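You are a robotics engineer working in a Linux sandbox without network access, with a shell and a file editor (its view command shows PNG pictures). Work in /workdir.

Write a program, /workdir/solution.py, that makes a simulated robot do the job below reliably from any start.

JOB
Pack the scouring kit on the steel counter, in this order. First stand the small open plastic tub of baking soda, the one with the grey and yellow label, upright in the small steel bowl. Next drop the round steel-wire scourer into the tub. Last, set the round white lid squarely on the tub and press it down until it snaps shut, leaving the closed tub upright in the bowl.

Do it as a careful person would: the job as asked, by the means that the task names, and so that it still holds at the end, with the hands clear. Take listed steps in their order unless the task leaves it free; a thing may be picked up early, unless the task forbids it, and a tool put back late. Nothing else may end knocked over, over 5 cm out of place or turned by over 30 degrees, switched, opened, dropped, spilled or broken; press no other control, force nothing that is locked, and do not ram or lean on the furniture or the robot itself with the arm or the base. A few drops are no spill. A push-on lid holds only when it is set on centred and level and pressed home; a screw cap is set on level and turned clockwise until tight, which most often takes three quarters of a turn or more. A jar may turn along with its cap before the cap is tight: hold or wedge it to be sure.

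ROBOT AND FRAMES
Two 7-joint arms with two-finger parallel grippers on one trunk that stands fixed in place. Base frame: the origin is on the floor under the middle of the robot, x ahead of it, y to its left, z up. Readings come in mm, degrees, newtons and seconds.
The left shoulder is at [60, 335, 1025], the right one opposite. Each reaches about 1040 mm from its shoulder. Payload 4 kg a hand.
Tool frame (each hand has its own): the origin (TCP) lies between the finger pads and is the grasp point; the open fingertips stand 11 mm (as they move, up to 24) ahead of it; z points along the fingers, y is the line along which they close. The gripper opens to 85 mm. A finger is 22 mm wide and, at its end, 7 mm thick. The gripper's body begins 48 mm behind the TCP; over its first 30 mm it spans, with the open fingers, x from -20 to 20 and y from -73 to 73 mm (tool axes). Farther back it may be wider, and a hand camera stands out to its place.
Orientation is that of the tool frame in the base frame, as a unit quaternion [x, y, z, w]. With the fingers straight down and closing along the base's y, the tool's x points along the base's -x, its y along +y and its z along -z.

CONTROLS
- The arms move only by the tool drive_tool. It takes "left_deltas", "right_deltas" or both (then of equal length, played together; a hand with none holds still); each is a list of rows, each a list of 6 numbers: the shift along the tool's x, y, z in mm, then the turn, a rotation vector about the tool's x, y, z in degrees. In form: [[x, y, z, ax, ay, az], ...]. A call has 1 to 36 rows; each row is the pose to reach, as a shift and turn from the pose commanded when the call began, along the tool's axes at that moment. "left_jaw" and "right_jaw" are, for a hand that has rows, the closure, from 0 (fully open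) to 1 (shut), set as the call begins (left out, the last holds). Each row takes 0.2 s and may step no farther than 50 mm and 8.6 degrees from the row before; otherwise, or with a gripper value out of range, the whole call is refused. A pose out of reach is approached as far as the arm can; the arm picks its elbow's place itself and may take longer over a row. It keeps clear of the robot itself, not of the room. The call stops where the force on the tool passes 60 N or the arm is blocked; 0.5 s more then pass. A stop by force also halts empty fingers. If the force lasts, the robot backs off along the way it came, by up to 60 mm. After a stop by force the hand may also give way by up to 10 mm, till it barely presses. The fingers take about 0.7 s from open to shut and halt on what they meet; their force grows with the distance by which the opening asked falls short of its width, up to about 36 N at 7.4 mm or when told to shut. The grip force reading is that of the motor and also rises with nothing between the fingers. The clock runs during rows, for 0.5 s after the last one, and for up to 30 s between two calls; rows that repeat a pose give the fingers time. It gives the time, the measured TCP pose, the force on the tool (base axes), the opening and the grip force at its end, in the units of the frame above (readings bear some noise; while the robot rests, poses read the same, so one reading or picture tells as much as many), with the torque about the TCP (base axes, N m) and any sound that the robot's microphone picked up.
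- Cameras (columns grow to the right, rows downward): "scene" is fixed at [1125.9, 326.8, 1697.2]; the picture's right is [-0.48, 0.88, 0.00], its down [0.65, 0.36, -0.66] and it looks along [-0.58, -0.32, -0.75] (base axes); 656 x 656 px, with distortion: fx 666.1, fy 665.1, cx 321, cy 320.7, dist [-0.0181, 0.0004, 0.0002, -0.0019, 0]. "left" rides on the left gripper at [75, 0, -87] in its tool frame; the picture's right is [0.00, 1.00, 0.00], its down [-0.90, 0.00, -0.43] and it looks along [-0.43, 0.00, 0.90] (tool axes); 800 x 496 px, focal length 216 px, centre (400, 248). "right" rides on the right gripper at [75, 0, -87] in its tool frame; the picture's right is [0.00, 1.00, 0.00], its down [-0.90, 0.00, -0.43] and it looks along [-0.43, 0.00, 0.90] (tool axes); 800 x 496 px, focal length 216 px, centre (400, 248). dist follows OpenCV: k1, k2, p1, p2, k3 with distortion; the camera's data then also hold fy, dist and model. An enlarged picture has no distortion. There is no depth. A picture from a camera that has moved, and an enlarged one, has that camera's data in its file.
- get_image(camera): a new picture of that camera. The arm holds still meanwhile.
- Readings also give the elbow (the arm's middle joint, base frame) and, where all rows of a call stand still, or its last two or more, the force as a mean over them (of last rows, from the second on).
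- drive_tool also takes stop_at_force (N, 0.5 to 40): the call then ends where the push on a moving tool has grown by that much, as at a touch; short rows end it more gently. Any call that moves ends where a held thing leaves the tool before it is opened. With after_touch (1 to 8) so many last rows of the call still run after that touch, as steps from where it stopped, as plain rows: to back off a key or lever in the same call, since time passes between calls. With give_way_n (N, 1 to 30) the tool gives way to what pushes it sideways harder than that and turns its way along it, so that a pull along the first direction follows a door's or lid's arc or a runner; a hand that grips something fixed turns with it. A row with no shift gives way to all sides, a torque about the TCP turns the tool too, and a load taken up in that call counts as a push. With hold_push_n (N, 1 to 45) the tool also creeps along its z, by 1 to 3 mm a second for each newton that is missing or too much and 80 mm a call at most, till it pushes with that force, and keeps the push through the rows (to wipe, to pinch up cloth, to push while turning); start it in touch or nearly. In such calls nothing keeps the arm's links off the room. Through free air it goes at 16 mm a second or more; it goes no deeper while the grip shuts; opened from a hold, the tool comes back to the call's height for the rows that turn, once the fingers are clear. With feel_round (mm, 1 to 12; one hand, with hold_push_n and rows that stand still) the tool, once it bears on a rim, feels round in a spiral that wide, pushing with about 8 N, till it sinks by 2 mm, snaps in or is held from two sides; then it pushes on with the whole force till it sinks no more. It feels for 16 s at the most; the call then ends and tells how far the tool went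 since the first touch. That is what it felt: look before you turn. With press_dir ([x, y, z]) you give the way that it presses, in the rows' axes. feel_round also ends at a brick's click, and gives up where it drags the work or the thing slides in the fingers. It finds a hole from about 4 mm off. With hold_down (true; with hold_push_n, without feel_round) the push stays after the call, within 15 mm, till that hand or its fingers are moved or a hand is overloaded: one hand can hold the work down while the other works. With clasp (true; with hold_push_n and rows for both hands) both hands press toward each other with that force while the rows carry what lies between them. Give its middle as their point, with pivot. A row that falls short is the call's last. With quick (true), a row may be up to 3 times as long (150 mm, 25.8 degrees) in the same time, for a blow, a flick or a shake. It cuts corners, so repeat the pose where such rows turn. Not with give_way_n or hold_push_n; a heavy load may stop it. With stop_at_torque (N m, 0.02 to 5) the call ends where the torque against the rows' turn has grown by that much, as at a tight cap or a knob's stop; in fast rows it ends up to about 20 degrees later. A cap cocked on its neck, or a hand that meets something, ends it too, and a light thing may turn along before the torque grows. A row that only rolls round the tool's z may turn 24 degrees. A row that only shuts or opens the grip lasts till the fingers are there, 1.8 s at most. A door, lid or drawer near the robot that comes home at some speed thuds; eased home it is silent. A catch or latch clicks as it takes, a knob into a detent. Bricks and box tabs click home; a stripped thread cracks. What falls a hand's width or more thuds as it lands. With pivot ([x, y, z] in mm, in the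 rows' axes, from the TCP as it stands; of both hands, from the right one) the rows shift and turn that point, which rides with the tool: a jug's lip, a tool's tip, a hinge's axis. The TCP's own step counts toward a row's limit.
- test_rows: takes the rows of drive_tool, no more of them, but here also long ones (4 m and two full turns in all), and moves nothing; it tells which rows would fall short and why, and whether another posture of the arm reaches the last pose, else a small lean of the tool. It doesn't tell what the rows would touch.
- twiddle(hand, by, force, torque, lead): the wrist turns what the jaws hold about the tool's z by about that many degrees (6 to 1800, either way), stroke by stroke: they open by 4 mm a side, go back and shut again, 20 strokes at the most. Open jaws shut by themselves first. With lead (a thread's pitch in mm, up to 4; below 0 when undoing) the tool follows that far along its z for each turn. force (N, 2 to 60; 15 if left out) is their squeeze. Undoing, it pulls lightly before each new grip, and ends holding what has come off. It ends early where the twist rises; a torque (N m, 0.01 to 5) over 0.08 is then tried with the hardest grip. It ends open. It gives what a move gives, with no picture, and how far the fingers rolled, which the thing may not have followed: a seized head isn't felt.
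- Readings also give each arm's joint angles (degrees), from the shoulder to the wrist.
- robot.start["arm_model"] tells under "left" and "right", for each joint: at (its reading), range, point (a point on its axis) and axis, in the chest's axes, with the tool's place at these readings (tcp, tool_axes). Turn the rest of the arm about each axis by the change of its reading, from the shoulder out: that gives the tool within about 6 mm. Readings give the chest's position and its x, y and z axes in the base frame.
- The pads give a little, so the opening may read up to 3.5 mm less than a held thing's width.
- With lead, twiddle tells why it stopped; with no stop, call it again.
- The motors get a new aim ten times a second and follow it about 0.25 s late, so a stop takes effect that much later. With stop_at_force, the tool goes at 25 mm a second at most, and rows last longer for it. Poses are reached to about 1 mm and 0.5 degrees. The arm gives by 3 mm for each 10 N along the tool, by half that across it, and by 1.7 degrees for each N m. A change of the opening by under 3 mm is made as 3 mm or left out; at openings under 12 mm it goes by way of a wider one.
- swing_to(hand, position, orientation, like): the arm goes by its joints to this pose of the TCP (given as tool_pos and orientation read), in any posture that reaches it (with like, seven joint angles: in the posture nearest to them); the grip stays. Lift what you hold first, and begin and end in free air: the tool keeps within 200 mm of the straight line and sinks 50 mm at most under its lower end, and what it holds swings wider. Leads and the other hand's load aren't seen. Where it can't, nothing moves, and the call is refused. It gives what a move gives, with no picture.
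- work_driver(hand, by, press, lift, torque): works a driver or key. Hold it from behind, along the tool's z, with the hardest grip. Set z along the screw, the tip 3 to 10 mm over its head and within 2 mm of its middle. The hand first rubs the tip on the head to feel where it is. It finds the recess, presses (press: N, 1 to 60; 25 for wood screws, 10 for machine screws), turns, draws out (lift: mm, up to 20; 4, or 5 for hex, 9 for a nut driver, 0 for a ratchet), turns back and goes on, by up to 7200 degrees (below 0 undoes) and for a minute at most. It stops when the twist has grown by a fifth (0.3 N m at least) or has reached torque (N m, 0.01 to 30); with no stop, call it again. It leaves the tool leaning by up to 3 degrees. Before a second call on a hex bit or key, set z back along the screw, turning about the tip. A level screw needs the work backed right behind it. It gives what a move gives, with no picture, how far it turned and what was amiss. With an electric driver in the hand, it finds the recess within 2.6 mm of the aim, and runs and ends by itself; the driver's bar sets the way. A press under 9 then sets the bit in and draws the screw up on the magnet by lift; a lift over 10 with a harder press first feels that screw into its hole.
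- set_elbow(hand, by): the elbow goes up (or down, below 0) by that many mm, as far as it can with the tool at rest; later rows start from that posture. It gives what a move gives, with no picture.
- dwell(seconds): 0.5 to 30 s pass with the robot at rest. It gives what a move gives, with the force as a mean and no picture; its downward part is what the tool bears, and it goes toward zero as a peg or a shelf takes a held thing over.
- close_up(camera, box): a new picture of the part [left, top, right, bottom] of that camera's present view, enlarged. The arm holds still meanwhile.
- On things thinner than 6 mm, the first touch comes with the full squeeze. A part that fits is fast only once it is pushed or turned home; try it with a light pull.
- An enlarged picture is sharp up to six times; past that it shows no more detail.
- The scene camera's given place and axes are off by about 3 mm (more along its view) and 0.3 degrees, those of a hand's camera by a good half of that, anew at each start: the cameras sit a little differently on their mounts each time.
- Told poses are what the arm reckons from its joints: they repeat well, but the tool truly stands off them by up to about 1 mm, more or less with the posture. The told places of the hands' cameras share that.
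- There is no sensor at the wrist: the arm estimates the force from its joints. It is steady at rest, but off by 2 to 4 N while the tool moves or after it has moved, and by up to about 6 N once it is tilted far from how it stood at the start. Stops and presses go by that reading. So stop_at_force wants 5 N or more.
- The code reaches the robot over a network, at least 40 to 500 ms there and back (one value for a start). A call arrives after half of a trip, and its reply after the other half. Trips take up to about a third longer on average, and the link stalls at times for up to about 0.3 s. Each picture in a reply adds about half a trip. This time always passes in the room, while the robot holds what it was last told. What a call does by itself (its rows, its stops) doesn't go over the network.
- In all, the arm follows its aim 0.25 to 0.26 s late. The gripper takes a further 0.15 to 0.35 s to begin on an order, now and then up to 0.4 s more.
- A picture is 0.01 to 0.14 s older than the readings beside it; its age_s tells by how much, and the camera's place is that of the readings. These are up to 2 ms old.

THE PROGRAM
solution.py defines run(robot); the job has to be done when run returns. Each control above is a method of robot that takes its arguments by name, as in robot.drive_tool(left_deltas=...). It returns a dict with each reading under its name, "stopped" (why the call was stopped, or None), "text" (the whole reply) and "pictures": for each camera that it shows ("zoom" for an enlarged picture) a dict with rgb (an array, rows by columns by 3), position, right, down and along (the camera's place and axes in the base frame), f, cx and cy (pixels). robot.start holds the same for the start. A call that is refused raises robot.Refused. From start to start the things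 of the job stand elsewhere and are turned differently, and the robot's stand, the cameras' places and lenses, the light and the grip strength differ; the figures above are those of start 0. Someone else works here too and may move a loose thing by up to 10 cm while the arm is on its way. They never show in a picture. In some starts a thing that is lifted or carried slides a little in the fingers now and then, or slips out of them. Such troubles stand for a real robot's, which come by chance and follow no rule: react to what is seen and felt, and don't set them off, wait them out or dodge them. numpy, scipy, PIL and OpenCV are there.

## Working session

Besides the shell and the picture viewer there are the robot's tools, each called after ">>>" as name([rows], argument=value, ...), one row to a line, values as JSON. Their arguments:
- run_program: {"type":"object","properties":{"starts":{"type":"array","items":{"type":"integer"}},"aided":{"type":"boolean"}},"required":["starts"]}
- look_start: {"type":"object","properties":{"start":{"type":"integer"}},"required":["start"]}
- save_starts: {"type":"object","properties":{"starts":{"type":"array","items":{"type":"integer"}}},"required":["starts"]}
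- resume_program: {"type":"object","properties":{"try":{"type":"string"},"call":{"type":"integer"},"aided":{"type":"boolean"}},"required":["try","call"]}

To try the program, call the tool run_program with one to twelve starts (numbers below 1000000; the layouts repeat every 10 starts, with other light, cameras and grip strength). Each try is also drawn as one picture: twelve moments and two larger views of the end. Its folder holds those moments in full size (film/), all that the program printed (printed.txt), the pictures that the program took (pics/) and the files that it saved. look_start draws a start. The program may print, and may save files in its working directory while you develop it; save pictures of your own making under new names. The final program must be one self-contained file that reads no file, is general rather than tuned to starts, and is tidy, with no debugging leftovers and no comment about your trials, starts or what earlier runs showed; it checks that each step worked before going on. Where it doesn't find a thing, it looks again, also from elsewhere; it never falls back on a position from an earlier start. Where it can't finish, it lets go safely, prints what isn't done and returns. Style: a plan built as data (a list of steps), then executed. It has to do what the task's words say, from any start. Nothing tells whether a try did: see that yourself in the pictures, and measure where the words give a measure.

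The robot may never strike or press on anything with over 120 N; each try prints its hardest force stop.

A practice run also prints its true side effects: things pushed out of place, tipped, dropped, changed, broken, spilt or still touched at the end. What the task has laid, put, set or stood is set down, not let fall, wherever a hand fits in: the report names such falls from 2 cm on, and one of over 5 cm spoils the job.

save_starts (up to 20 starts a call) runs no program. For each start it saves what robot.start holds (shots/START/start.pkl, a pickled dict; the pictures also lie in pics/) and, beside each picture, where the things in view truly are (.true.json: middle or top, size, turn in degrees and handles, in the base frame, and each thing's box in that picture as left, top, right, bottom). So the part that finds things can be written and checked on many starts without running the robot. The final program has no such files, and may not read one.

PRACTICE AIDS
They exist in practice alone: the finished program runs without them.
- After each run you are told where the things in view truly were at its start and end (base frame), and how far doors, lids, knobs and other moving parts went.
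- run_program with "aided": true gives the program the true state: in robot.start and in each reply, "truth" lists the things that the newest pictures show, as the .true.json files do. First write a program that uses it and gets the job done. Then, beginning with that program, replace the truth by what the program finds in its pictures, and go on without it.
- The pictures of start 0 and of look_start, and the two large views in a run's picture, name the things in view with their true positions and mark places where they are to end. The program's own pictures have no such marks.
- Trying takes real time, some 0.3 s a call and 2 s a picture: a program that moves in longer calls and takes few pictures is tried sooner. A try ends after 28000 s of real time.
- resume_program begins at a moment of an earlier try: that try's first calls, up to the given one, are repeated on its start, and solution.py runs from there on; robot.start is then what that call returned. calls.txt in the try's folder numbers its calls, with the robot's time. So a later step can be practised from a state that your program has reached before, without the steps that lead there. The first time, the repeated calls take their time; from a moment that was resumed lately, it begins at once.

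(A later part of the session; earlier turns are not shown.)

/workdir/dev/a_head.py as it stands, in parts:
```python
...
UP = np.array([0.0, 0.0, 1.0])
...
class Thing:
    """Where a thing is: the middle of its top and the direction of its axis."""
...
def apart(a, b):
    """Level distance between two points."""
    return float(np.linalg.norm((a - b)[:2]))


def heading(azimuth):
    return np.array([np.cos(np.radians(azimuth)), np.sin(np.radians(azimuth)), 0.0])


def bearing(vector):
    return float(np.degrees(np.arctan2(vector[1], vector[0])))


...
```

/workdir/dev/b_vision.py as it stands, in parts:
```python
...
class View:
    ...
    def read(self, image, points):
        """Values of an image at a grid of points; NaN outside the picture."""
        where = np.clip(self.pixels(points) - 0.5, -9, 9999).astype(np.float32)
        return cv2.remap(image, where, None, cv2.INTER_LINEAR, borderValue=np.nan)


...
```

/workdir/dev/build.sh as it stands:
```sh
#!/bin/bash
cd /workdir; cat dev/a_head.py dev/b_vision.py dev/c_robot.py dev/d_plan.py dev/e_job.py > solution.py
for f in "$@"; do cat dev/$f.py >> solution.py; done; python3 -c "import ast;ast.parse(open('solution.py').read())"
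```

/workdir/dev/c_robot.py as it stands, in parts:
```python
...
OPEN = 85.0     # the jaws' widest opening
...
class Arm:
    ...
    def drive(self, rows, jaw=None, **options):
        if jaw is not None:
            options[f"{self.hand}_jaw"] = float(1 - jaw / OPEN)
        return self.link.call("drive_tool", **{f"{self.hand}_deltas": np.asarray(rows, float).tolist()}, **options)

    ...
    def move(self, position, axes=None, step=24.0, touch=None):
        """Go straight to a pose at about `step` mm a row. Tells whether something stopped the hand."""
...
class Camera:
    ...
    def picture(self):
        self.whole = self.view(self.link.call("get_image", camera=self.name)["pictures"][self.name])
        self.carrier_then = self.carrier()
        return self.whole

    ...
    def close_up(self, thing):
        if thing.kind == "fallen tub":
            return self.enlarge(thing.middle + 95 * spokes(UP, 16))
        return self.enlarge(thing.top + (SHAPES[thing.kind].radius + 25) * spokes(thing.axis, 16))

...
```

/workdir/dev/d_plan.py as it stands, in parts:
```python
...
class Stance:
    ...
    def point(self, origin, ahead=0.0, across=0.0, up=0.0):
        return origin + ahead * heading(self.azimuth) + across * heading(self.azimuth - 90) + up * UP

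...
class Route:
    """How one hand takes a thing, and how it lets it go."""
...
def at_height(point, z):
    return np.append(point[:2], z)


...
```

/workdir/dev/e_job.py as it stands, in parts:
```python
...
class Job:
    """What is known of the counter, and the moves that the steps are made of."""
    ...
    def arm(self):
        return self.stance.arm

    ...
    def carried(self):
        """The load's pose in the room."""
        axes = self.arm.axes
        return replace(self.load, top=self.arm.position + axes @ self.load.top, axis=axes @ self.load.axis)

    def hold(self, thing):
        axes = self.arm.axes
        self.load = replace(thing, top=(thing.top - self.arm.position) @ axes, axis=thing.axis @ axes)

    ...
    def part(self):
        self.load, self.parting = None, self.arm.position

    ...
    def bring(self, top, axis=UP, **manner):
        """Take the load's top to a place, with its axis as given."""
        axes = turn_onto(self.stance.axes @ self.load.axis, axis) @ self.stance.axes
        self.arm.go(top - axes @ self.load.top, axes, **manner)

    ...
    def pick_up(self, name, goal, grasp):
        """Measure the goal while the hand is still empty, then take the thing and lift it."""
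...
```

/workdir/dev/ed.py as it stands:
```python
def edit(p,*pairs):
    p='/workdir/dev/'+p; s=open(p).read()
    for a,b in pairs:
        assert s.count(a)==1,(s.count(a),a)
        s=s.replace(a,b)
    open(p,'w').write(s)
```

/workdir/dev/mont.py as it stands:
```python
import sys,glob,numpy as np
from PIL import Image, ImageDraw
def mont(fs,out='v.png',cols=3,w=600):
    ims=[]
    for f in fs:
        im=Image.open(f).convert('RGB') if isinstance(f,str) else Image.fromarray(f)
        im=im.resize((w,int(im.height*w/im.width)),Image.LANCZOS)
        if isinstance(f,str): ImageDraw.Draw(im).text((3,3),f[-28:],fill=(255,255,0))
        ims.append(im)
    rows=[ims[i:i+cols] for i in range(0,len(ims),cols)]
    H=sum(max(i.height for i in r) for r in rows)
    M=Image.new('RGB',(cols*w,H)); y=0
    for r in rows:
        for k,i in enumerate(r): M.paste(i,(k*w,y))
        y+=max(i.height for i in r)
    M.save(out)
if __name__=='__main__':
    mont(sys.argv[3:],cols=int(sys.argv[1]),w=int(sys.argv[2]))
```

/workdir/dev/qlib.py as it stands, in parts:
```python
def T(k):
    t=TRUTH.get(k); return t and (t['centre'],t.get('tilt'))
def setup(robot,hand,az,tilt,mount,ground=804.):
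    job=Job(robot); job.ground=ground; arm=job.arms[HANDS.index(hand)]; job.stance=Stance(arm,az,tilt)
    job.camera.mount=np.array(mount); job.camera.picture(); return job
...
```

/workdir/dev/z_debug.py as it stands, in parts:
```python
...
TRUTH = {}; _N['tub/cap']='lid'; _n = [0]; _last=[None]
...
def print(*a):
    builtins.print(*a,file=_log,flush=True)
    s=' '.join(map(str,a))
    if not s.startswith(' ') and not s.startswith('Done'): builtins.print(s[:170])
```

```bash
cd /workdir && cat runs/048_start42/log.txt | cut -c1-150
```

```text
   [7] see tub 1.15 [807.9 184.1 853. ] lean [ 2.1 -6.3] err [-0.1  1.1  0. ] tilt 7 
   [9] see bowl 1.00 [807.5 186.  838.6] lean [-0.  0.] err [-0.5  1.  -0.4] tilt 0 
 [10] route left [-11.2  50.    0. ] [-11.2  50.    0. ] cost 28.8 ground 803.3
   [14] see bowl 1.00 [807.6 185.4 839.8] lean [-0.   0.1] err [-0.4  0.4  0.8] tilt 0 
   [16] see tub 1.15 [808.1 183.7 852.8] lean [ 2.3 -6.3] err [ 0.1  0.7 -0.2] tilt 7 
   [19] see tub 1.13 [808.3 184.6 852.5] lean [ 2.4 -6.4] err [ 0.3  1.6 -0.5] tilt 7 
   [21] see tub 1.16 [805.7 182.8 853.4] lean [-0.6 -8.4] err [ 0.7  1.8 -0.6] tilt 9 
   [23] see tub 1.30 [806.6 178.8 852. ] lean [ 2.7 -6.7] err [ 0.6  0.8 -1. ] tilt 7 
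  84.5 35.3 -90.0 -11.25
   [29] stop [801.7, 174.9, 961.2] F [-3.0, -5.1, -0.3] w 74.5 0.1 the held thing left the tool; the comman 
   [31] see tub 0.28 [806.7 179.1 948.1] lean [ 4.3 -7.9] err [ 1.7  2.1 95.1] tilt 4 
   [31] see tub 0.34 [785.2 178.9 931.6] lean [20.8  4.6] err [-19.8   1.9  78.6] tilt 4 
   [31] see tub 0.49 [790.6 180.3 924.1] lean [12.2  0.7] err [-14.4   3.3  71.1] tilt 4 
[32] after slip [801.6 175.1 969.1] ('tub', [805.0, 177.0, 853.0], 4)
Trying again to stand the tub in the bowl: the tub slipped out of the fingers.
   [36] see tub 1.12 [805.4 178.3 852.6] lean [1.2 4.4] err [ 0.4  1.3 -0.4] tilt 4 
   [38] see bowl 1.00 [805.  177.5 838.4] lean [-0.   0.1] err [-1.   1.5 -0.6] tilt 0 
 [39] route left [-11.2  50.    0. ] [-11.2  50.    0. ] cost 28.9 ground 803.3
   [43] see bowl 1.00 [805.2 176.3 839. ] lean [-0.   0.1] err [-0.8  0.3  0. ] tilt 0 
   [45] see tub 1.17 [805.3 178.1 852.8] lean [1.2 4.4] err [ 0.3  1.1 -0.2] tilt 4 
   [48] see tub 1.22 [805.9 178.2 852.6] lean [0.9 4.4] err [ 0.9  1.2 -0.4] tilt 4 
   [50] see tub 1.25 [803.3 180.6 853.6] lean [-1.7  7.2] err [ 0.3  0.6 -0.4] tilt 8 
   [52] see tub 1.30 [805.2 181.9 851.8] lean [1.  4.7] err [ 0.2  0.9 -1.2] tilt 5 
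  84.0 34.5 -90.0 -11.25
   [59] see tub 1.25 [806.1 182.5 948.2] lean [1.2 5.2] err [ 0.1  1.5 -1.8] tilt 5 
   [59] see tub 1.26 [806.1 182.5 948.2] lean [1.2 5.2] err [ 0.1  1.5 -1.8] tilt 5 
   [59] see tub 0.97 [807.  179.3 913.2] lean [0.9 5.5] err [  1.   -1.7 -36.8] tilt 5 
     load [ 8.3 -1.1 23.1] w 84.0 gf 34.2
   [61] see tub 1.25 [805.2 175.7 947.4] lean [0.1 0.2] err [ 0.2  0.7 -0.6] tilt 1 
   [61] see tub 1.28 [805.2 175.7 947.4] lean [0.1 0.2] err [ 0.2  0.7 -0.6] tilt 1 
   [61] see tub 0.94 [807.3 175.6 912.2] lean [-0.7  0.7] err [  2.3   0.6 -35.8] tilt 1 
     load [ 8.3  1.1 23.2] w 84.0 gf 34.3
   [63] see tub 1.30 [805.6 177.5 867.8] lean [0.1 0.2] err [ 0.6  1.5 -1.2] tilt 1 
   [63] see tub 1.30 [805.6 177.5 867.8] lean [0.1 0.2] err [ 0.6  1.5 -1.2] tilt 1 
   [63] see tub 0.97 [807.6 177.4 832.5] lean [-0.6  0.7] err [  2.6   1.4 -36.5] tilt 1 
     load [ 8.2  1.  23.2] w 84.0 gf 34.3
   see_bowl
   [64] see bowl 0.50 [806.4 180.3 842.3] lean [-0.   0.1] err [ 1.4 -0.7  3.3] tilt 0 
   [66] stop [797.3, 179.0, 873.7] F [-1.7, -3.0, -3.4] w 83.7 33.5 the force on the tool changed by as much 
     let go w 85.3
   [74] see tub 1.15 [799.9 175.1 853. ] lean [-0.3  1.4] err [-0.1  1.1  0. ] tilt 1 
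   [76] see bowl 1.00 [799.7 174.8 838.8] lean [-0.   0.1] err [-0.3  0.8 -0.2] tilt 0 
after ([800.0, 174.0, 853.0], 1) ([800.0, 174.0, 839.0], 0)
```

```bash
cd /workdir && dev/build.sh z_debug
```

```text
(no output)
```

>>> run_program(starts=[42,43,47,48,33,27,52,53,54,55,56,57], aided=true)

```text
start 42: the program ran to its end; ended at 206 s after 140 calls; force stops 0; side effects: none; picture: runs/049_start42/film.png
truly, at the start (base frame, mm): baking soda tub middle [797.0, -9.0, 847.0], turned -98.0 degrees; small steel bowl middle [808.0, 171.0, 839.0], turned 39.0 degrees; steel scourer middle [540.0, -329.0, 822.0], turned 13.0 degrees; lid middle [539.0, 300.0, 809.0], turned -90.0 degrees
truly, at the end (base frame, mm): baking soda tub middle [802.0, 171.0, 853.0], turned -98.0 degrees; small steel bowl middle [802.0, 171.0, 839.0], turned 39.0 degrees; steel scourer middle [801.0, 171.0, 852.0]
END snap True ('tub', [802.0, 171.0, 853.0], 0) ('bowl', [802.0, 171.0, 839.0], 0) ('lid', [802.0, 171.0, 895.0], 0)

start 43: the program ran to its end; ended at 221 s after 149 calls; force stops 0; side effects: none; picture: runs/049_start43/film.png
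truly, at the start (base frame, mm): baking soda tub middle [654.0, -219.0, 847.0], turned -14.0 degrees; small steel bowl middle [810.0, 90.0, 839.0], turned -25.0 degrees; steel scourer middle [670.0, -90.0, 822.0], turned 31.0 degrees; lid middle [513.0, 200.0, 809.0], turned -90.0 degrees
truly, at the end (base frame, mm): baking soda tub middle [808.0, 91.0, 853.0], turned 9.0 degrees; small steel bowl middle [808.0, 91.0, 839.0], turned -24.0 degrees; steel scourer middle [806.0, 89.0, 848.0]
squared: off [1.7 1.7 4.7] tilt [1.5 3.1]
END snap True ('tub', [808.0, 91.0, 853.0], 0) ('bowl', [808.0, 91.0, 839.0], 0) ('lid', [807.0, 91.0, 895.0], 0)

start 47: the program ran to its end; ended at 217 s after 140 calls; force stops 0; side effects: none; picture: runs/049_start47/film.png
truly, at the start (base frame, mm): baking soda tub middle [827.0, -165.0, 847.0], turned 49.0 degrees; small steel bowl middle [798.0, 170.0, 839.0], turned -80.0 degrees; steel scourer middle [741.0, -327.0, 822.0], turned -34.0 degrees
truly, at the end (base frame, mm): baking soda tub middle [792.0, 171.0, 853.0], turned 71.0 degrees; small steel bowl middle [792.0, 171.0, 839.0], turned -81.0 degrees; steel scourer middle [791.0, 170.0, 870.0]
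END snap True ('tub', [792.0, 171.0, 853.0], 0) ('bowl', [792.0, 171.0, 839.0], 0) ('lid', [792.0, 171.0, 895.0], 0)

start 48: the program ran to its end; ended at 254 s after 162 calls; force stops 0; side effects: none; picture: runs/049_start48/film.png
truly, at the start (base frame, mm): baking soda tub middle [712.0, -172.0, 847.0], turned 130.0 degrees; small steel bowl middle [762.0, 263.0, 839.0], turned -17.0 degrees; steel scourer middle [421.0, -304.0, 822.0], turned 135.0 degrees; lid middle [518.0, 250.0, 809.0], turned -90.0 degrees
truly, at the end (base frame, mm): baking soda tub middle [758.0, 264.0, 853.0], turned 156.0 degrees; small steel bowl middle [758.0, 264.0, 839.0], turned -16.0 degrees; steel scourer middle [758.0, 263.0, 861.0]
Trying again to drop the scourer into the tub: the scourer is not where it was.
END snap True ('tub', [758.0, 264.0, 853.0], 1) ('bowl', [758.0, 264.0, 839.0], 0) ('lid', [758.0, 263.0, 895.0], 1)

start 33: the program ran to its end; ended at 261 s after 170 calls; force stops 0; side effects: none; picture: runs/049_start33/film.png
truly, at the start (base frame, mm): baking soda tub middle [654.0, -219.0, 847.0], turned -14.0 degrees; small steel bowl middle [810.0, 90.0, 839.0], turned -25.0 degrees; steel scourer middle [670.0, -90.0, 822.0], turned 31.0 degrees; lid middle [513.0, 200.0, 809.0], turned -90.0 degrees
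truly, at the end (base frame, mm): baking soda tub middle [809.0, 89.0, 853.0], turned 4.0 degrees; small steel bowl middle [809.0, 89.0, 839.0], turned -27.0 degrees; steel scourer middle [806.0, 89.0, 851.0]
[112] after slip [578.3 157.5 968.7] ('lid', [553.0, 189.0, 809.0], 0)
Trying again to snap the lid onto the tub: the lid slipped out of the fingers.
END snap True ('tub', [809.0, 89.0, 853.0], 0) ('bowl', [809.0, 89.0, 839.0], 0) ('lid', [810.0, 89.0, 895.0], 0)

start 27: the program ran to its end; ended at 325 s after 182 calls; force stops 0; side effects: none; picture: runs/049_start27/film.png
truly, at the start (base frame, mm): baking soda tub middle [827.0, -165.0, 847.0], turned 49.0 degrees; small steel bowl middle [798.0, 170.0, 839.0], turned -80.0 degrees; steel scourer middle [741.0, -327.0, 822.0], turned -34.0 degrees; lid middle [624.0, 300.0, 809.0], turned -90.0 degrees
truly, at the end (base frame, mm): baking soda tub middle [797.0, 169.0, 853.0], turned 38.0 degrees; small steel bowl middle [797.0, 169.0, 839.0], turned -80.0 degrees; steel scourer middle [796.0, 169.0, 870.0]
[38] after slip [798.3  69.3 969.5] ('tub', [753.0, 12.0, 847.0], 0)
Trying again to stand the tub in the bowl: the tub slipped out of the fingers.
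END snap True ('tub', [797.0, 169.0, 853.0], 0) ('bowl', [797.0, 169.0, 839.0], 0) ('lid', [797.0, 169.0, 895.0], 0)

start 52: the program ran to its end; ended at 291 s after 224 calls; force stops 0; side effects: none; picture: runs/049_start52/film.png
truly, at the start (base frame, mm): baking soda tub middle [797.0, -9.0, 847.0], turned -98.0 degrees; small steel bowl middle [808.0, 171.0, 839.0], turned 39.0 degrees; steel scourer middle [540.0, -329.0, 822.0], turned 13.0 degrees; lid middle [539.0, 300.0, 809.0], turned -90.0 degrees
truly, at the end (base frame, mm): baking soda tub middle [778.0, 148.0, 853.0], turned -96.0 degrees; small steel bowl middle [778.0, 148.0, 839.0], turned 40.0 degrees; steel scourer middle [776.0, 146.0, 850.0]
[112] after slip [777.5 158.9 967.5] ('lid', [817.0, 198.0, 897.0], 11)
Trying again to snap the lid onto the tub: the lid slipped out of the fingers.
squared: off [20.6 26.7  3.3] tilt [6.5 9. ]
Not done (the lid is nowhere to be seen): snap the lid onto the tub
END snap False ('tub', [778.0, 148.0, 853.0], 2) ('bowl', [778.0, 148.0, 839.0], 0) ('lid', [795.0, 171.0, 896.0], 13)

start 53: the program ran to its end; ended at 224 s after 149 calls; force stops 0; side effects: none; picture: runs/049_start53/film.png
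truly, at the start (base frame, mm): baking soda tub middle [654.0, -219.0, 847.0], turned -14.0 degrees; small steel bowl middle [810.0, 90.0, 839.0], turned -25.0 degrees; steel scourer middle [670.0, -90.0, 822.0], turned 31.0 degrees; lid middle [513.0, 200.0, 809.0], turned -90.0 degrees
truly, at the end (base frame, mm): baking soda tub middle [805.0, 92.0, 853.0], turned 8.0 degrees; small steel bowl middle [804.0, 92.0, 839.0], turned -25.0 degrees; steel scourer middle [802.0, 91.0, 850.0]
squared: off [ 2.  -0.9  4. ] tilt [ 2.7 -3.8]
END snap True ('tub', [805.0, 92.0, 853.0], 1) ('bowl', [804.0, 92.0, 839.0], 0) ('lid', [805.0, 92.0, 895.0], 1)

start 54: the program ran to its end; ended at 223 s after 137 calls; force stops 0; side effects: none; picture: runs/049_start54/film.png
truly, at the start (base frame, mm): baking soda tub middle [693.0, 85.0, 847.0], turned -143.0 degrees; small steel bowl middle [865.0, 295.0, 839.0], turned -118.0 degrees; steel scourer middle [824.0, -186.0, 822.0], turned -128.0 degrees; lid middle [685.0, 250.0, 809.0], turned -90.0 degrees
truly, at the end (base frame, mm): baking soda tub middle [860.0, 296.0, 853.0], turned -141.0 degrees; small steel bowl middle [860.0, 296.0, 839.0], turned -118.0 degrees; steel scourer middle [859.0, 297.0, 870.0]
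END snap True ('tub', [860.0, 296.0, 853.0], 1) ('bowl', [860.0, 296.0, 839.0], 0) ('lid', [860.0, 296.0, 895.0], 1)

start 55: the program ran to its end; ended at 264 s after 137 calls; force stops 0; side effects: none; picture: runs/049_start55/film.png
truly, at the start (base frame, mm): baking soda tub middle [620.0, 0.0, 847.0], turned -171.0 degrees; small steel bowl middle [763.0, -36.0, 839.0], turned -91.0 degrees; steel scourer middle [762.0, -475.0, 822.0], turned 82.0 degrees
truly, at the end (base frame, mm): baking soda tub middle [759.0, -35.0, 853.0], turned -174.0 degrees; small steel bowl middle [759.0, -35.0, 839.0], turned -93.0 degrees; steel scourer middle [760.0, -34.0, 855.0]
END snap True ('tub', [759.0, -35.0, 853.0], 1) ('bowl', [759.0, -35.0, 839.0], 0) ('lid', [758.0, -35.0, 895.0], 1)

start 56: the program ran to its end; ended at 215 s after 146 calls; force stops 0; side effects: none; picture: runs/049_start56/film.png
truly, at the start (base frame, mm): baking soda tub middle [968.0, -35.0, 847.0], turned -25.0 degrees; small steel bowl middle [771.0, 132.0, 839.0], turned -29.0 degrees; steel scourer middle [814.0, -54.0, 822.0], turned 29.0 degrees
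truly, at the end (base frame, mm): baking soda tub middle [772.0, 132.0, 853.0], turned 0.0 degrees; small steel bowl middle [772.0, 132.0, 839.0], turned -28.0 degrees; steel scourer middle [767.0, 132.0, 853.0]
[118] after slip [743.  137.4 968.3] ('lid', [784.0, 130.0, 899.0], 8)
Trying again to snap the lid onto the tub: the lid slipped out of the fingers.
squared: off [15.8 -1.5  5.4] tilt [ 7.9 -1.3]
END snap True ('tub', [772.0, 132.0, 853.0], 0) ('bowl', [772.0, 132.0, 839.0], 0) ('lid', [772.0, 131.0, 895.0], 0)

start 57: the program ran to its end; ended at 311 s after 164 calls; force stops 0; side effects: none; picture: runs/049_start57/film.png
truly, at the start (base frame, mm): baking soda tub middle [827.0, -165.0, 847.0], turned 49.0 degrees; small steel bowl middle [798.0, 170.0, 839.0], turned -80.0 degrees; steel scourer middle [741.0, -327.0, 822.0], turned -34.0 degrees; lid middle [624.0, 300.0, 809.0], turned -90.0 degrees
truly, at the end (base frame, mm): baking soda tub middle [793.0, 172.0, 853.0], turned 70.0 degrees; small steel bowl middle [793.0, 172.0, 839.0], turned -79.0 degrees; steel scourer middle [793.0, 172.0, 864.0]
Trying again to drop the scourer into the tub: the scourer is not where it was.
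END snap True ('tub', [793.0, 172.0, 853.0], 1) ('bowl', [793.0, 172.0, 839.0], 0) ('lid', [794.0, 172.0, 895.0], 1)
```

```bash
cd /workdir; awk '/after slip/{f=1} f' runs/049_start52/log.txt | cut -c1-150 | head -50; echo ....; awk '/after slip/{f=1} f' runs/049_start56/log.txt | cut -c1-150 | head -40; ls runs/049_start52/pics | sed -n '1,200p' | tr '\n' ' '
```

```text
[112] after slip [777.5 158.9 967.5] ('lid', [817.0, 198.0, 897.0], 11)
Trying again to snap the lid onto the tub: the lid slipped out of the fingers.
 [117] route left [-11.2  25.    0. ] [-11.2  25.    0. ] cost 0.1 ground 803.3
   [119] see lid 1.00 [818.1 198.8 895.1] lean [6.3 8.9] err [ 1.1  0.8 -1.9] tilt 11 
squared: off [20.6 26.7  3.3] tilt [6.5 9. ]
   [129] see lid 0.17 [769.2 129.6 894. ] lean [ 5.3 10.8] err [-25.8 -41.4  -2. ] tilt 13 
   [131] see lid 0.24 [782.3 179.7 895.8] lean [-3.7  5.1] err [-12.7   8.7  -0.2] tilt 13 
   [133] see lid 0.50 [792.4 180.6 906.4] lean [-5.8  8.8] err [-2.6  9.6 10.4] tilt 13 
   [140] see lid 0.21 [786.4 119.4 814. ] lean [-0.  0.] err [ -8.6 -51.6 -82. ] tilt 13 
   [141] see lid 0.47 [793.5 140.  857.4] lean [0. 0.] err [ -1.5 -31.  -38.6] tilt 13 
   [142] see lid 0.10 [801.7 109.7 806.2] lean [ 0. -0.] err [  6.7 -61.3 -89.8] tilt 13 
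   [143] see lid 0.12 [852.8 237.  814.8] lean [ 0. -0.] err [ 57.8  66.  -81.2] tilt 13 
   [144] see lid 0.04 [881.9 268.3 795.9] lean [ 0. -0.] err [  86.9   97.3 -100.1] tilt 13 
   [145] see lid 0.27 [887. 296. 794.] lean [-0.  0.] err [  92.  125. -102.] tilt 13 
   [146] see lid 0.28 [890.5 142.1 806.2] lean [0. 0.] err [ 95.5 -28.9 -89.8] tilt 13 
   [147] see lid 0.05 [883.  185.8 795.1] lean [-0. -0.] err [  88.    14.8 -100.9] tilt 13 
   [148] see lid 0.05 [906.2 133.2 807.7] lean [ 0. -0.] err [111.2 -37.8 -88.3] tilt 13 
   [149] see lid 0.08 [ 526.5 -463.3  820.6] lean [-0. -0.] err [-268.5 -634.3  -75.4] tilt 13 
   [150] see lid 0.07 [ 498.1 -494.6  804.8] lean [ 0. -0.] err [-296.9 -665.6  -91.2] tilt 13 
   [151] see lid 0.15 [ 491.6 -485.2  808. ] lean [-0.  0.] err [-303.4 -656.2  -88. ] tilt 13 
   [152] see upturned lid 0.32 [822.3 106.4 776.2] lean [0. 0.] err [  27.3  -64.6 -119.8] tilt 13 
   [153] see upturned lid 0.31 [797.5 120.4 811.8] lean [-0. -0.] err [  2.5 -50.6 -84.2] tilt 13 
   [154] see upturned lid 0.14 [793.8 106.1 807.6] lean [0. 0.] err [ -1.2 -64.9 -88.4] tilt 13 
   [155] see upturned lid 0.48 [889.8 139.7 792.8] lean [0. 0.] err [  94.8  -31.3 -103.2] tilt 13 
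   [156] see upturned lid 0.14 [886.  136.2 810.8] lean [-0.  0.] err [ 91.  -34.8 -85.2] tilt 13 
   [157] see upturned lid 0.12 [873.2 158.4 797.1] lean [ 0. -0.] err [ 78.2 -12.6 -98.9] tilt 13 
   [158] see upturned lid 0.32 [793.4 150.5 796.3] lean [ 0. -0.] err [ -1.6 -20.5 -99.7] tilt 13 
   [159] see upturned lid 0.33 [785.4 154.4 842.1] lean [0. 0.] err [ -9.6 -16.6 -53.9] tilt 13 
   [160] see upturned lid 0.25 [786.8 164.9 800.8] lean [-0.  0.] err [ -8.2  -6.1 -95.2] tilt 13 
   [161] see upturned lid 0.17 [822.2 183.6 798. ] lean [-0.  0.] err [ 27.2  12.6 -98. ] tilt 13 
   [162] see upturned lid 0.12 [833.7 189.7 803.1] lean [-0. -0.] err [ 38.7  18.7 -92.9] tilt 13 
   [163] see upturned lid 0.42 [812.7 192.7 820.5] lean [-0.  0.] err [ 17.7  21.7 -75.5] tilt 13 
   [169] see lid 0.16 [804.2 115.9 815.6] lean [0. 0.] err [  9.2 -55.1 -80.4] tilt 13 
   [170] see lid 0.46 [795.4 145.6 854. ] lean [0. 0.] err [  0.4 -25.4 -42. ] tilt 13 
   [171] see lid 0.05 [810.4 118.5 797.9] lean [ 0. -0.] err [ 15.4 -52.5 -98.1] tilt 13 
   [172] see lid 0.05 [850.6 329.7 814.5] lean [-0.  0.] err [ 55.6 158.7 -81.5] tilt 13 
   [173] see lid 0.04 [831.7 312.3 792.8] lean [ 0. -0.] err [  36.7  141.3 -103.2] tilt 13 
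   [174] see lid 0.17 [849.1 310.9 812.8] lean [-0.  0.] err [ 54.1 139.9 -83.2] tilt 13 
   [175] see lid 0.22 [294.5 287.  816.4] lean [0. 0.] err [-500.5  116.   -79.6] tilt 13 
   [176] see lid 0.12 [272.2 280.4 804.5] lean [-0.  0.] err [-522.8  109.4  -91.5] tilt 13 
   [177] see lid 0.06 [276.6 285.8 808.9] lean [0. 0.] err [-518.4  114.8  -87.1] tilt 13 
   [178] see lid 0.08 [ 499.2 -176.2  807.6] lean [-0. -0.] err [-295.8 -347.2  -88.4] tilt 13 
   [179] see lid 0.06 [ 501.3 -160.8  805.8] lean [0. 0.] err [-293.7 -331.8  -90.2] tilt 13 
   [180] see lid 0.11 [ 502.9 -193.4  801.2] lean [0. 0.] err [-292.1 -364.4  -94.8] tilt 13 
   [181] see upturned lid 0.32 [799.3 124.9 826.8] lean [-0. -0.] err [  4.3 -46.1 -69.2] tilt 13 
   [182] see upturned lid 0.41 [791.6 118.6 820.6] lean [-0. -0.] err [ -3.4 -52.4 -75.4] tilt 13 
   [183] see upturned lid 0.12 [808.8 112.7 806. ] lean [0. 0.] err [ 13.8 -58.3 -90. ] tilt 13 
   [184] see upturned lid 0.56 [833.4 116.4 815.4] lean [0. 0.] err [ 38.4 -54.6 -80.6] tilt 13 
   [185] see upturned lid 0.14 [846.3  92.  787.4] lean [ 0. -0.] err [  51.3  -79.  -108.6] tilt 13 
   [186] see upturned lid 0.17 [828.7  99.9 817.7] lean [-0. -0.] err [ 33.7 -71.1 -78.3] tilt 13 
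....
[118] after slip [743.  137.4 968.3] ('lid', [784.0, 130.0, 899.0], 8)
Trying again to snap the lid onto the tub: the lid slipped out of the fingers.
 [121] route left [-11.2  25.    0. ] [-11.2  25.    0. ] cost 0.2 ground 803.6
   [123] see lid 1.00 [783.9 130.3 897.3] lean [ 7.7 -1. ] err [-0.1  0.3 -1.7] tilt 8 
   [128] stop [784.4, 130.8, 929.9] F [0.8, -1.5, 1.8] w 0.0 15.0 the force on the tool changed by as much 
squared: off [15.8 -1.5  5.4] tilt [ 7.9 -1.3]
   [133] see lid 1.00 [771.3 132.1 894.7] lean [-0.6  0.3] err [ 0.3  0.1 -1.3] tilt 1 
   [138] stop [772.9, 131.3, 926.0] F [-7.5, 1.9, 30.4] w 0.0 15.1 None snap
 pressed 36 tip off [ 2.9 -1.  -0.4]
   [141] see lid 1.00 [771.9 131.9 893.1] lean [-0.1  0. ] err [-0.1  0.9 -1.9] tilt 0 
   [143] see bowl 1.00 [771.1 132.6 839.3] lean [ 0. -0.] err [-0.9  0.6  0.3] tilt 0 
Done: snap the lid onto the tub.
END snap True ('tub', [772.0, 132.0, 853.0], 0) ('bowl', [772.0, 132.0, 839.0], 0) ('lid', [772.0, 131.0, 895.0], 0)
000_left.json 000_left.png 000_right.json 000_right.png 000_scene.json 000_scene.png 005_left.json 005_left.png 006_right.json 006_right.png 007_scene.json 007_scene.png 008_zoom.json 008_zoom.png 009_zoom.json 009_zoom.png 010_zoom.json 010_zoom.png 011_zoom.json 011_zoom.png 012_zoom.json 012_zoom.png 014_zoom.json 014_zoom.png 023_zoom.json 023_zoom.png 025_zoom.json 025_zoom.png 029_zoom.json 029_zoom.png 031_zoom.json 031_zoom.png 034_zoom.json 034_zoom.png 042_zoom.json 042_zoom.png 044_zoom.json 044_zoom.png 048_zoom.json 048_zoom.png 049_zoom.json 049_zoom.png 062_zoom.json 062_zoom.png 064_zoom.json 064_zoom.png 069_zoom.json 069_zoom.png 072_zoom.json 072_zoom.png 076_zoom.json 076_zoom.png 078_zoom.json 078_zoom.png 085_zoom.json 085_zoom.png 089_zoom.json 089_zoom.png 097_zoom.json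 097_zoom.png 098_zoom.json 098_zoom.png 107_zoom.json 107_zoom.png 108_zoom.json 108_zoom.png 116_zoom.json 116_zoom.png 119_zoom.json 119_zoom.png 122_zoom.json 122_zoom.png 125_zoom.json 125_zoom.png 133_zoom.json 133_zoom.png 135_zoom.json 135_zoom.png 136_scene.json 136_scene.png 144_zoom.json 144_zoom.png 155_zoom.json 155_zoom.png 157_zoom.json 157_zoom.png 159_zoom.json 159_zoom.png 164_left.json 164_left.png 165_right.json 165_right.png 166_scene.json 166_scene.png 167_zoom.json 167_zoom.png 168_zoom.json 168_zoom.png 169_zoom.json 169_zoom.png 170_zoom.json 170_zoom.png 171_zoom.json 171_zoom.png 172_zoom.json 172_zoom.png 173_zoom.json 173_zoom.png 174_zoom.json 174_zoom.png 175_zoom.json 175_zoom.png 176_zoom.json 176_zoom.png 177_zoom.json 177_zoom.png 178_zoom.json 178_zoom.png 179_zoom.json 179_zoom.png 180_zoom.json 180_zoom.png 181_zoom.json 181_zoom.png 182_zoom.json 182_zoom.png 183_zoom.json 183_zoom.png 184_zoom.json 184_zoom.png 185_zoom.json 185_zoom.png 186_zoom.json 186_zoom.png 187_zoom.json 187_zoom.png 188_zoom.json 188_zoom.png 189_zoom.json 189_zoom.png 190_zoom.json 190_zoom.png 194_left.json 194_left.png 195_right.json 195_right.png 196_scene.json 196_scene.png 197_zoom.json 197_zoom.png 198_zoom.json 198_zoom.png 199_zoom.json 199_zoom.png 200_zoom.json 200_zoom.png 201_zoom.json 201_zoom.png 202_zoom.json 202_zoom.png 203_zoom.json 203_zoom.png 204_zoom.json 204_zoom.png 205_zoom.json 205_zoom.png 206_zoom.json 206_zoom.png 207_zoom.json 207_zoom.png 208_zoom.json 208_zoom.png 209_zoom.json 209_zoom.png 210_zoom.json 210_zoom.png 211_zoom.json 211_zoom.png 212_zoom.json 212_zoom.png 213_zoom.json 213_zoom.png 214_zoom.json 214_zoom.png 215_zoom.json 215_zoom.png 216_zoom.json 216_zoom.png 217_zoom.json 217_zoom.png 218_zoom.json 218_zoom.png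 219_zoom.json 219_zoom.png 220_zoom.json 220_zoom.png 224_left.json 224_left.png 225_right.json 225_right.png 
```

View /workdir/runs/049_start52/film.png

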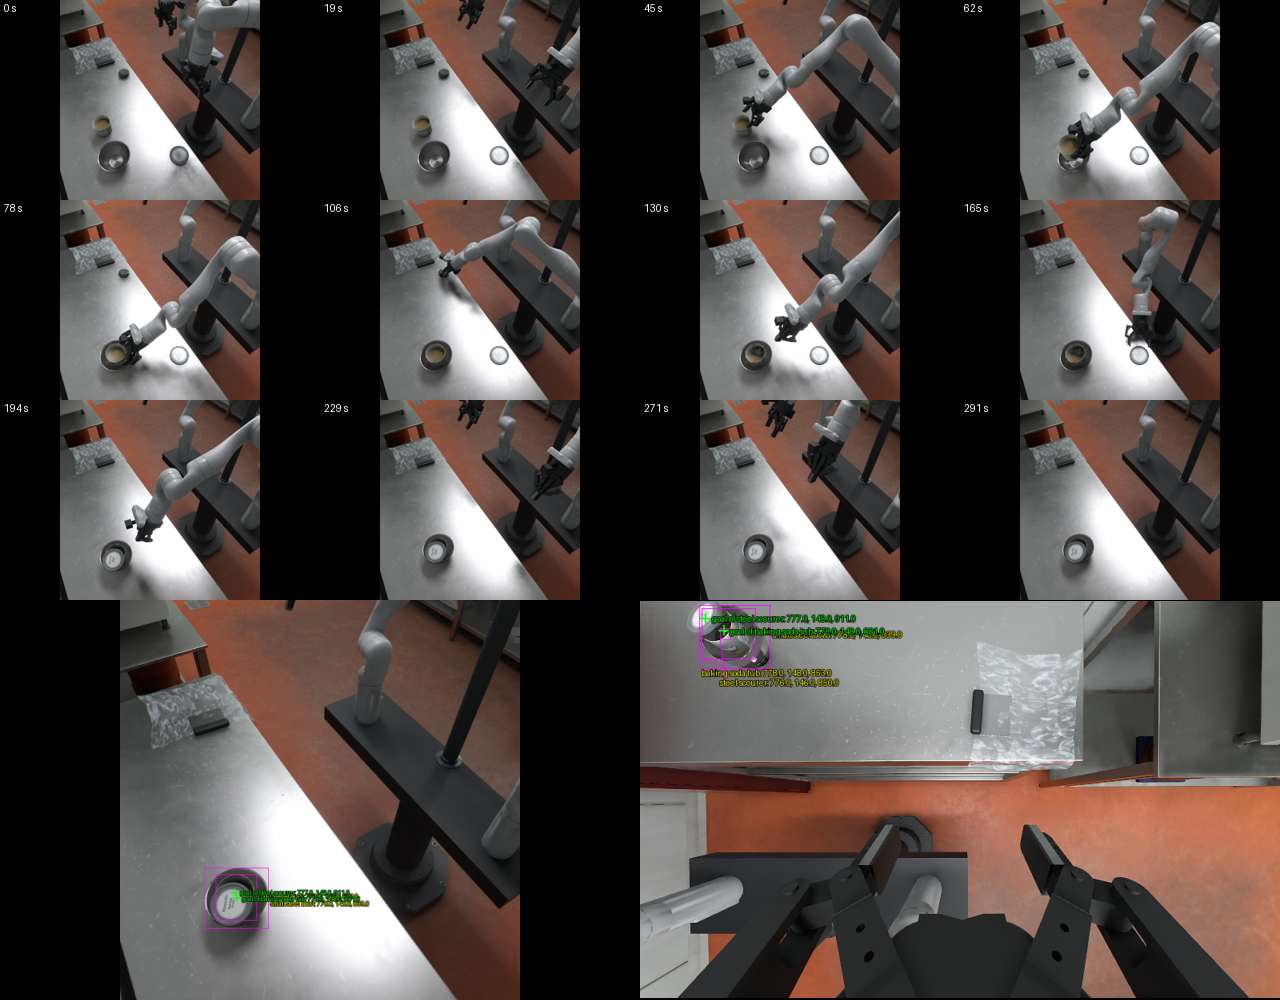

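```bash
cd /workdir && P=runs/049_start52/pics; python3 dev/mont.py 3 500 $P/133_zoom.png $P/135_zoom.png $P/144_zoom.png $P/155_zoom.png $P/157_zoom.png $P/159_zoom.png; ls v.png dev/v.png 2>/dev/null; sed -n '128,160p' runs/049_start52/calls.txt | tr '\n' ';'; grep -n "lid" runs/049_start52/log.txt | head -20 | cut -c1-140
```

```text
v.png
128 214.9 s drive_tool;129 215.1 s close_up;130 217.0 s drive_tool;131 217.1 s close_up;132 219.5 s drive_tool;133 219.6 s close_up;134 221.6 s drive_tool;135 225.1 s swing_to;136 228.1 s swing_to;137 228.2 s get_image;138 228.5 s get_image;139 228.8 s get_image;140 229.1 s close_up;141 229.6 s close_up;142 230.0 s close_up;143 230.5 s close_up;144 230.9 s close_up;145 231.3 s close_up;146 231.8 s close_up;147 232.3 s close_up;148 232.8 s close_up;149 233.2 s close_up;150 233.6 s close_up;151 234.1 s close_up;152 234.6 s close_up;153 235.1 s close_up;154 235.6 s close_up;155 236.0 s close_up;156 236.4 s close_up;157 236.9 s close_up;158 237.3 s close_up;159 237.8 s close_up;160 238.3 s close_up;5:   [10] see lid 1.00 [539.7 301.4 806.1] lean [-0. -0.] err [ 0.7  1.4 -2.9] tilt 0 
50:   [97] see lid 1.00 [539.1 300.1 807.5] lean [0.  0.1] err [ 0.1  0.1 -1.5] tilt 0 
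51:   [100] see lid 1.00 [538.8 300.1 808.2] lean [0.  0.1] err [-0.2  0.1 -0.8] tilt 0 
52:   [102] see lid 1.00 [539.1 300.2 808.1] lean [0.  0.1] err [ 0.1  0.2 -0.9] tilt 0 
54:   [109] see lid 1.00 [541.6 303.7 954.6] lean [-0.   0.1] err [-0.4 -0.3 -1.4] tilt 0 
57:   [111] see lid 0.34 [794.4 178.9 950.8] lean [1.7 5. ] err [-22.6 -19.1  53.8] tilt 11 
58:[112] after slip [777.5 158.9 967.5] ('lid', [817.0, 198.0, 897.0], 11)
59:Trying again to snap the lid onto the tub: the lid slipped out of the fingers.
61:   [119] see lid 1.00 [818.1 198.8 895.1] lean [6.3 8.9] err [ 1.1  0.8 -1.9] tilt 11 
63:   [129] see lid 0.17 [769.2 129.6 894. ] lean [ 5.3 10.8] err [-25.8 -41.4  -2. ] tilt 13 
64:   [131] see lid 0.24 [782.3 179.7 895.8] lean [-3.7  5.1] err [-12.7   8.7  -0.2] tilt 13 
65:   [133] see lid 0.50 [792.4 180.6 906.4] lean [-5.8  8.8] err [-2.6  9.6 10.4] tilt 13 
66:   [140] see lid 0.21 [786.4 119.4 814. ] lean [-0.  0.] err [ -8.6 -51.6 -82. ] tilt 13 
67:   [141] see lid 0.47 [793.5 140.  857.4] lean [0. 0.] err [ -1.5 -31.  -38.6] tilt 13 
68:   [142] see lid 0.10 [801.7 109.7 806.2] lean [ 0. -0.] err [  6.7 -61.3 -89.8] tilt 13 
69:   [143] see lid 0.12 [852.8 237.  814.8] lean [ 0. -0.] err [ 57.8  66.  -81.2] tilt 13 
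70:   [144] see lid 0.04 [881.9 268.3 795.9] lean [ 0. -0.] err [  86.9   97.3 -100.1] tilt 13 
71:   [145] see lid 0.27 [887. 296. 794.] lean [-0.  0.] err [  92.  125. -102.] tilt 13 
72:   [146] see lid 0.28 [890.5 142.1 806.2] lean [0. 0.] err [ 95.5 -28.9 -89.8] tilt 13 
73:   [147] see lid 0.05 [883.  185.8 795.1] lean [-0. -0.] err [  88.    14.8 -100.9] tilt 13 
```

```bash
cd /workdir && ls runs/049_start52/pics | grep zoom.png | tr '\n' ' ' | cut -c1-600; sed -n '108,128p' runs/049_start52/calls.txt | tr '\n' ';'; ls runs/049_start52/film
```

```text
008_zoom.png 009_zoom.png 010_zoom.png 011_zoom.png 012_zoom.png 014_zoom.png 023_zoom.png 025_zoom.png 029_zoom.png 031_zoom.png 034_zoom.png 042_zoom.png 044_zoom.png 048_zoom.png 049_zoom.png 062_zoom.png 064_zoom.png 069_zoom.png 072_zoom.png 076_zoom.png 078_zoom.png 085_zoom.png 089_zoom.png 097_zoom.png 098_zoom.png 107_zoom.png 108_zoom.png 116_zoom.png 119_zoom.png 122_zoom.png 125_zoom.png 133_zoom.png 135_zoom.png 144_zoom.png 155_zoom.png 157_zoom.png 159_zoom.png 167_zoom.png 168_zoom.png 169_zoom.png 170_zoom.png 171_zoom.png 172_zoom.png 173_zoom.png 174_zoom.png 175_zoom.png 17
108 176.6 s drive_tool;109 176.8 s close_up;110 180.3 s drive_tool;111 180.4 s close_up;112 180.9 s get_image;113 182.3 s drive_tool;114 183.4 s drive_tool;115 184.9 s drive_tool;116 189.4 s swing_to;117 189.6 s test_rows;118 194.4 s drive_tool;119 194.6 s close_up;120 195.7 s drive_tool;121 196.8 s drive_tool;122 198.6 s drive_tool;123 200.9 s drive_tool;124 203.2 s drive_tool;125 204.0 s drive_tool;126 211.9 s drive_tool;127 213.1 s drive_tool;128 214.9 s drive_tool;00_0s.png
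01_19s.png
02_45s.png
03_62s.png
04_78s.png
05_106s.png
06_130s.png
07_165s.png
08_194s.png
09_229s.png
10_271s.png
11_291s.png
```

View /workdir/v.png

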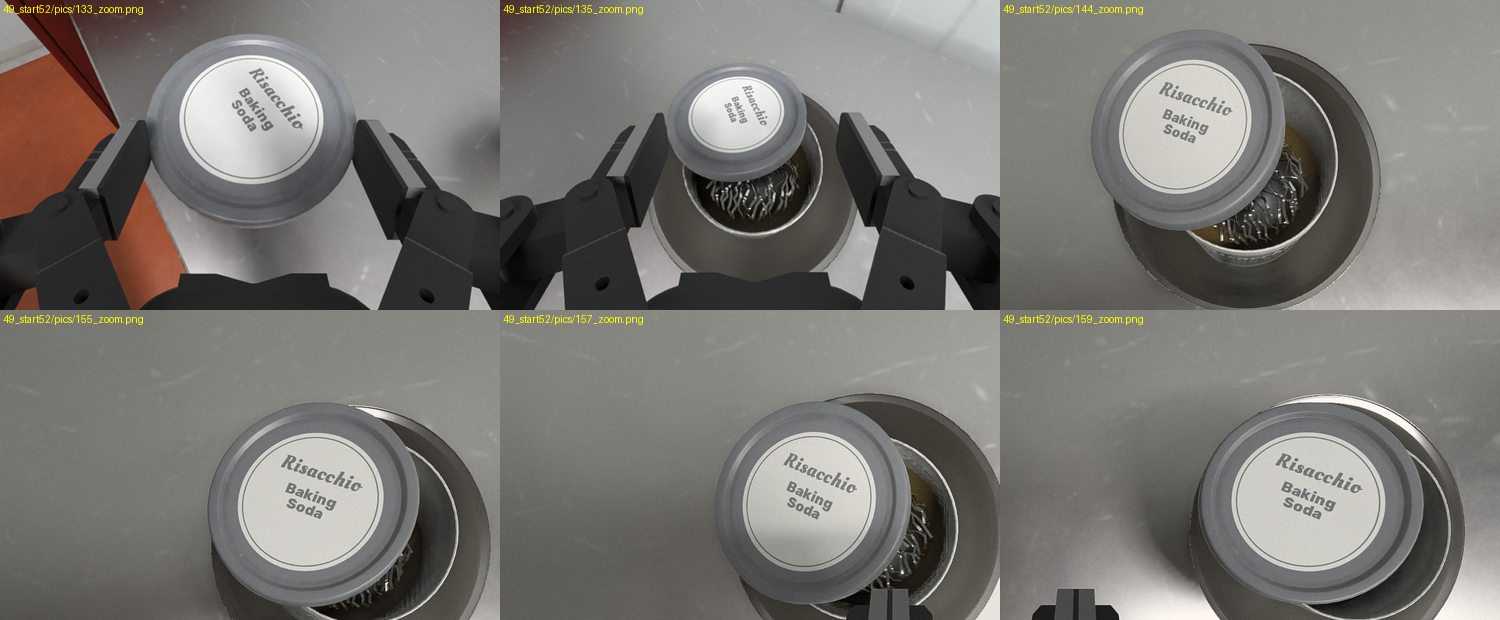

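```bash
cd /workdir && grep -m3 -n "mount\|route" runs/049_start52/log.txt; grep "route" runs/049_start52/log.txt; cat > dev/q12.py <<'E'
def lid_job(robot):
    job=setup(robot,'left',-11.25,60,MOUNT,803.5)
    job.untouched=job.cameras['scene'].picture(); job.cameras['right'].picture()
    job.things={'bowl':Thing('bowl',np.array([797.5,172,873.2])),'tub':Thing('tub',np.array([797.5,172,895.5]))}
    job.route=Route(0,job.stance,job.stance,[])
    job.source=Thing('lid',np.array([541,304,813.6])); job.hold(Thing('lid',job.stance.point(job.arm.position,25,up=-7.5)))
    return job
def drop(job,d,az):
    job.bring(at_height(job.things['tub'].top+d*heading(az),job.carried().top[2]))
    job.arm.drive(np.zeros((3,6)),jaw=OPEN); job.part(); job.arm.move(job.stance.point(job.arm.position,-60,up=30))
    job.cameras['scene'].picture(); job.cameras['scene'].close_up(job.things['bowl'])
    c=np.array(TRUTH['lid']['centre']); print('drop',round(d),round(az),'-> r',round(apart(c,job.things['tub'].top)),'az',round(bearing(c-job.things['tub'].top)),T('lid'),T('tub'))
    return c,TRUTH['lid'].get('tilt')
def run(robot):
    job=lid_job(robot); rng=np.random.default_rng()
    for k in range(6):
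        c,tilt=drop(job,rng.uniform(35,120),rng.uniform(0,360))
        if not(tilt<3 and c[2]<812): break
        job.things['lid']=Thing('lid',c+4.8*UP)
        try: job.pick_up('lid','tub',Job.grasp_lid)
        except Setback as s: print(s); break
E
grep "mount left" runs/049_start52/log.txt | tail -1
```

```text
1:   mount left [ 73.6   2.  -84.3] 0.62
2:   mount right [ 74.   -0.8 -86.8] 0.67
7: [14] route left [-11.2  50.    0. ] [-11.2  50.    0. ] cost 0.6 ground 805.1
 [14] route left [-11.2  50.    0. ] [-11.2  50.    0. ] cost 0.6 ground 805.1
 [52] route left [-56.2  42.    0. ] [-11.2  42.    0. ] cost 1.2 ground 803.6
 [91] route right [56.2 60.   0. ] [33.8 60.   0. ] cost 1.1 ground 803.6
 [117] route left [-11.2  25.    0. ] [-11.2  25.    0. ] cost 0.1 ground 803.3
   mount left [ 73.6   2.  -84.3] 0.62
```

```bash
cd /workdir && python3 - <<'E'
exec(open('/workdir/dev/ed.py').read())
edit('q12.py',("setup(robot,'left',-11.25,60,MOUNT,803.5)","setup(robot,'right',56.25,60,[74.,-0.8,-86.8],803.5); job.cameras['left'].mount=np.array([73.6,2.,-84.3])"),
("job.cameras['right'].picture()","job.cameras['left'].picture()"),
("up=-7.5)))\n","up=-7.5)))\n    job.route=replace(job.route,giving=replace(job.stance,azimuth=33.75)); job.stance=job.route.giving\n"))
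E
dev/build.sh z_debug qlib q12
```

```text
(no output)
```

>>> resume_program(try="049_start52", call=109, aided=true)

```text
start 52: the program crashed; ended at 181 s after 4 calls; force stops 0; side effects: none; picture: runs/050_start52/film.png
truly, at the start (base frame, mm): baking soda tub middle [797.0, -9.0, 847.0], turned -98.0 degrees; small steel bowl middle [808.0, 171.0, 839.0], turned 39.0 degrees; steel scourer middle [540.0, -329.0, 822.0], turned 13.0 degrees; lid middle [539.0, 300.0, 809.0], turned -90.0 degrees
truly, at the end (base frame, mm): baking soda tub middle [799.0, 173.0, 853.0], turned -97.0 degrees; small steel bowl middle [799.0, 173.0, 839.0], turned 39.0 degrees; steel scourer middle [797.0, 171.0, 850.0]; lid middle [777.0, 57.0, 850.0], turned 110.0 degrees
Traceback (most recent call last):
  File "solution.py", line 1454, in run
    c,tilt=drop(job,rng.uniform(35,120),rng.uniform(0,360))
           ~~~~^^^^^^^^^^^^^^^^^^^^^^^^^^^^^^^^^^^^^^^^^^^^
  File "solution.py", line 1446, in drop
    job.bring(at_height(job.things['tub'].top+d*heading(az),job.carried().top[2]))
    ~~~~~~~~~^^^^^^^^^^^^^^^^^^^^^^^^^^^^^^^^^^^^^^^^^^^^^^^^^^^^^^^^^^^^^^^^^^^^^
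  File "solution.py", line 988, in bring
    self.arm.go(top - axes @ self.load.top, axes, **manner)
    ~~~~~~~~~~~^^^^^^^^^^^^^^^^^^^^^^^^^^^^^^^^^^^^^^^^^^^^
  File "solution.py", line 542, in go
    raise Setback(f"the {self.hand} hand was stopped on its way")
<run_path>.Setback: the right hand was stopped on its way
```

>>> resume_program(try="049_start52", call=109, aided=true)

```text
start 52: the program ran to its end; ended at 183 s after 8 calls; force stops 0; side effects: none; picture: runs/051_start52/film.png
truly, at the start (base frame, mm): baking soda tub middle [797.0, -9.0, 847.0], turned -98.0 degrees; small steel bowl middle [808.0, 171.0, 839.0], turned 39.0 degrees; steel scourer middle [540.0, -329.0, 822.0], turned 13.0 degrees; lid middle [539.0, 300.0, 809.0], turned -90.0 degrees
truly, at the end (base frame, mm): 
drop 85 169 -> r 231 az 167 ([572.0, 224.0, 814.0], 174) ([799.0, 173.0, 853.0], 1)
```

>>> resume_program(try="049_start52", call=109, aided=true)

```text
start 52: the program ran to its end; ended at 184 s after 8 calls; force stops 0; side effects: none; picture: runs/052_start52/film.png
truly, at the start (base frame, mm): baking soda tub middle [797.0, -9.0, 847.0], turned -98.0 degrees; small steel bowl middle [808.0, 171.0, 839.0], turned 39.0 degrees; steel scourer middle [540.0, -329.0, 822.0], turned 13.0 degrees; lid middle [539.0, 300.0, 809.0], turned -90.0 degrees
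truly, at the end (base frame, mm): baking soda tub middle [799.0, 173.0, 853.0], turned -97.0 degrees; small steel bowl middle [799.0, 173.0, 839.0], turned 39.0 degrees; steel scourer middle [797.0, 171.0, 850.0]; lid middle [869.0, 141.0, 850.0], turned -114.0 degrees
drop 39 347 -> r 78 az -23 ([869.0, 141.0, 850.0], 72) ([799.0, 173.0, 853.0], 1)
```

>>> resume_program(try="049_start52", call=109, aided=true)

```text
start 52: the program ran to its end; ended at 185 s after 8 calls; force stops 0; side effects: none; picture: runs/053_start52/film.png
truly, at the start (base frame, mm): baking soda tub middle [797.0, -9.0, 847.0], turned -98.0 degrees; small steel bowl middle [808.0, 171.0, 839.0], turned 39.0 degrees; steel scourer middle [540.0, -329.0, 822.0], turned 13.0 degrees; lid middle [539.0, 300.0, 809.0], turned -90.0 degrees
truly, at the end (base frame, mm): 
drop 39 189 -> r 196 az -169 ([605.0, 133.0, 811.0], 178) ([799.0, 173.0, 853.0], 1)
```

```bash
cd /workdir && ls runs/052_start52/pics runs/050_start52/film | tr '\n' ' '; python3 dev/mont.py 4 380 runs/050_start52/film/11* $(for r in 051 052 053; do ls runs/${r}_start52/pics/*zoom.png | tail -1; done); cat runs/050_start52/log.txt
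```

```text
runs/050_start52/film: 00_0s.png 01_18s.png 02_38s.png 03_51s.png 04_62s.png 05_78s.png 06_93s.png 07_115s.png 08_130s.png 09_146s.png 10_174s.png 11_181s.png  runs/052_start52/pics: 135_zoom.json 135_zoom.png 136_right.json 136_right.png 137_scene.json 137_scene.png 138_left.json 138_left.png 142_scene.json 142_scene.png 143_zoom.json 143_zoom.png    [4] stop [730.4, 62.3, 967.8] F [-1.5, 0.5, 0.2] w 67.6 0.1 the held thing left the tool; the comman 
```

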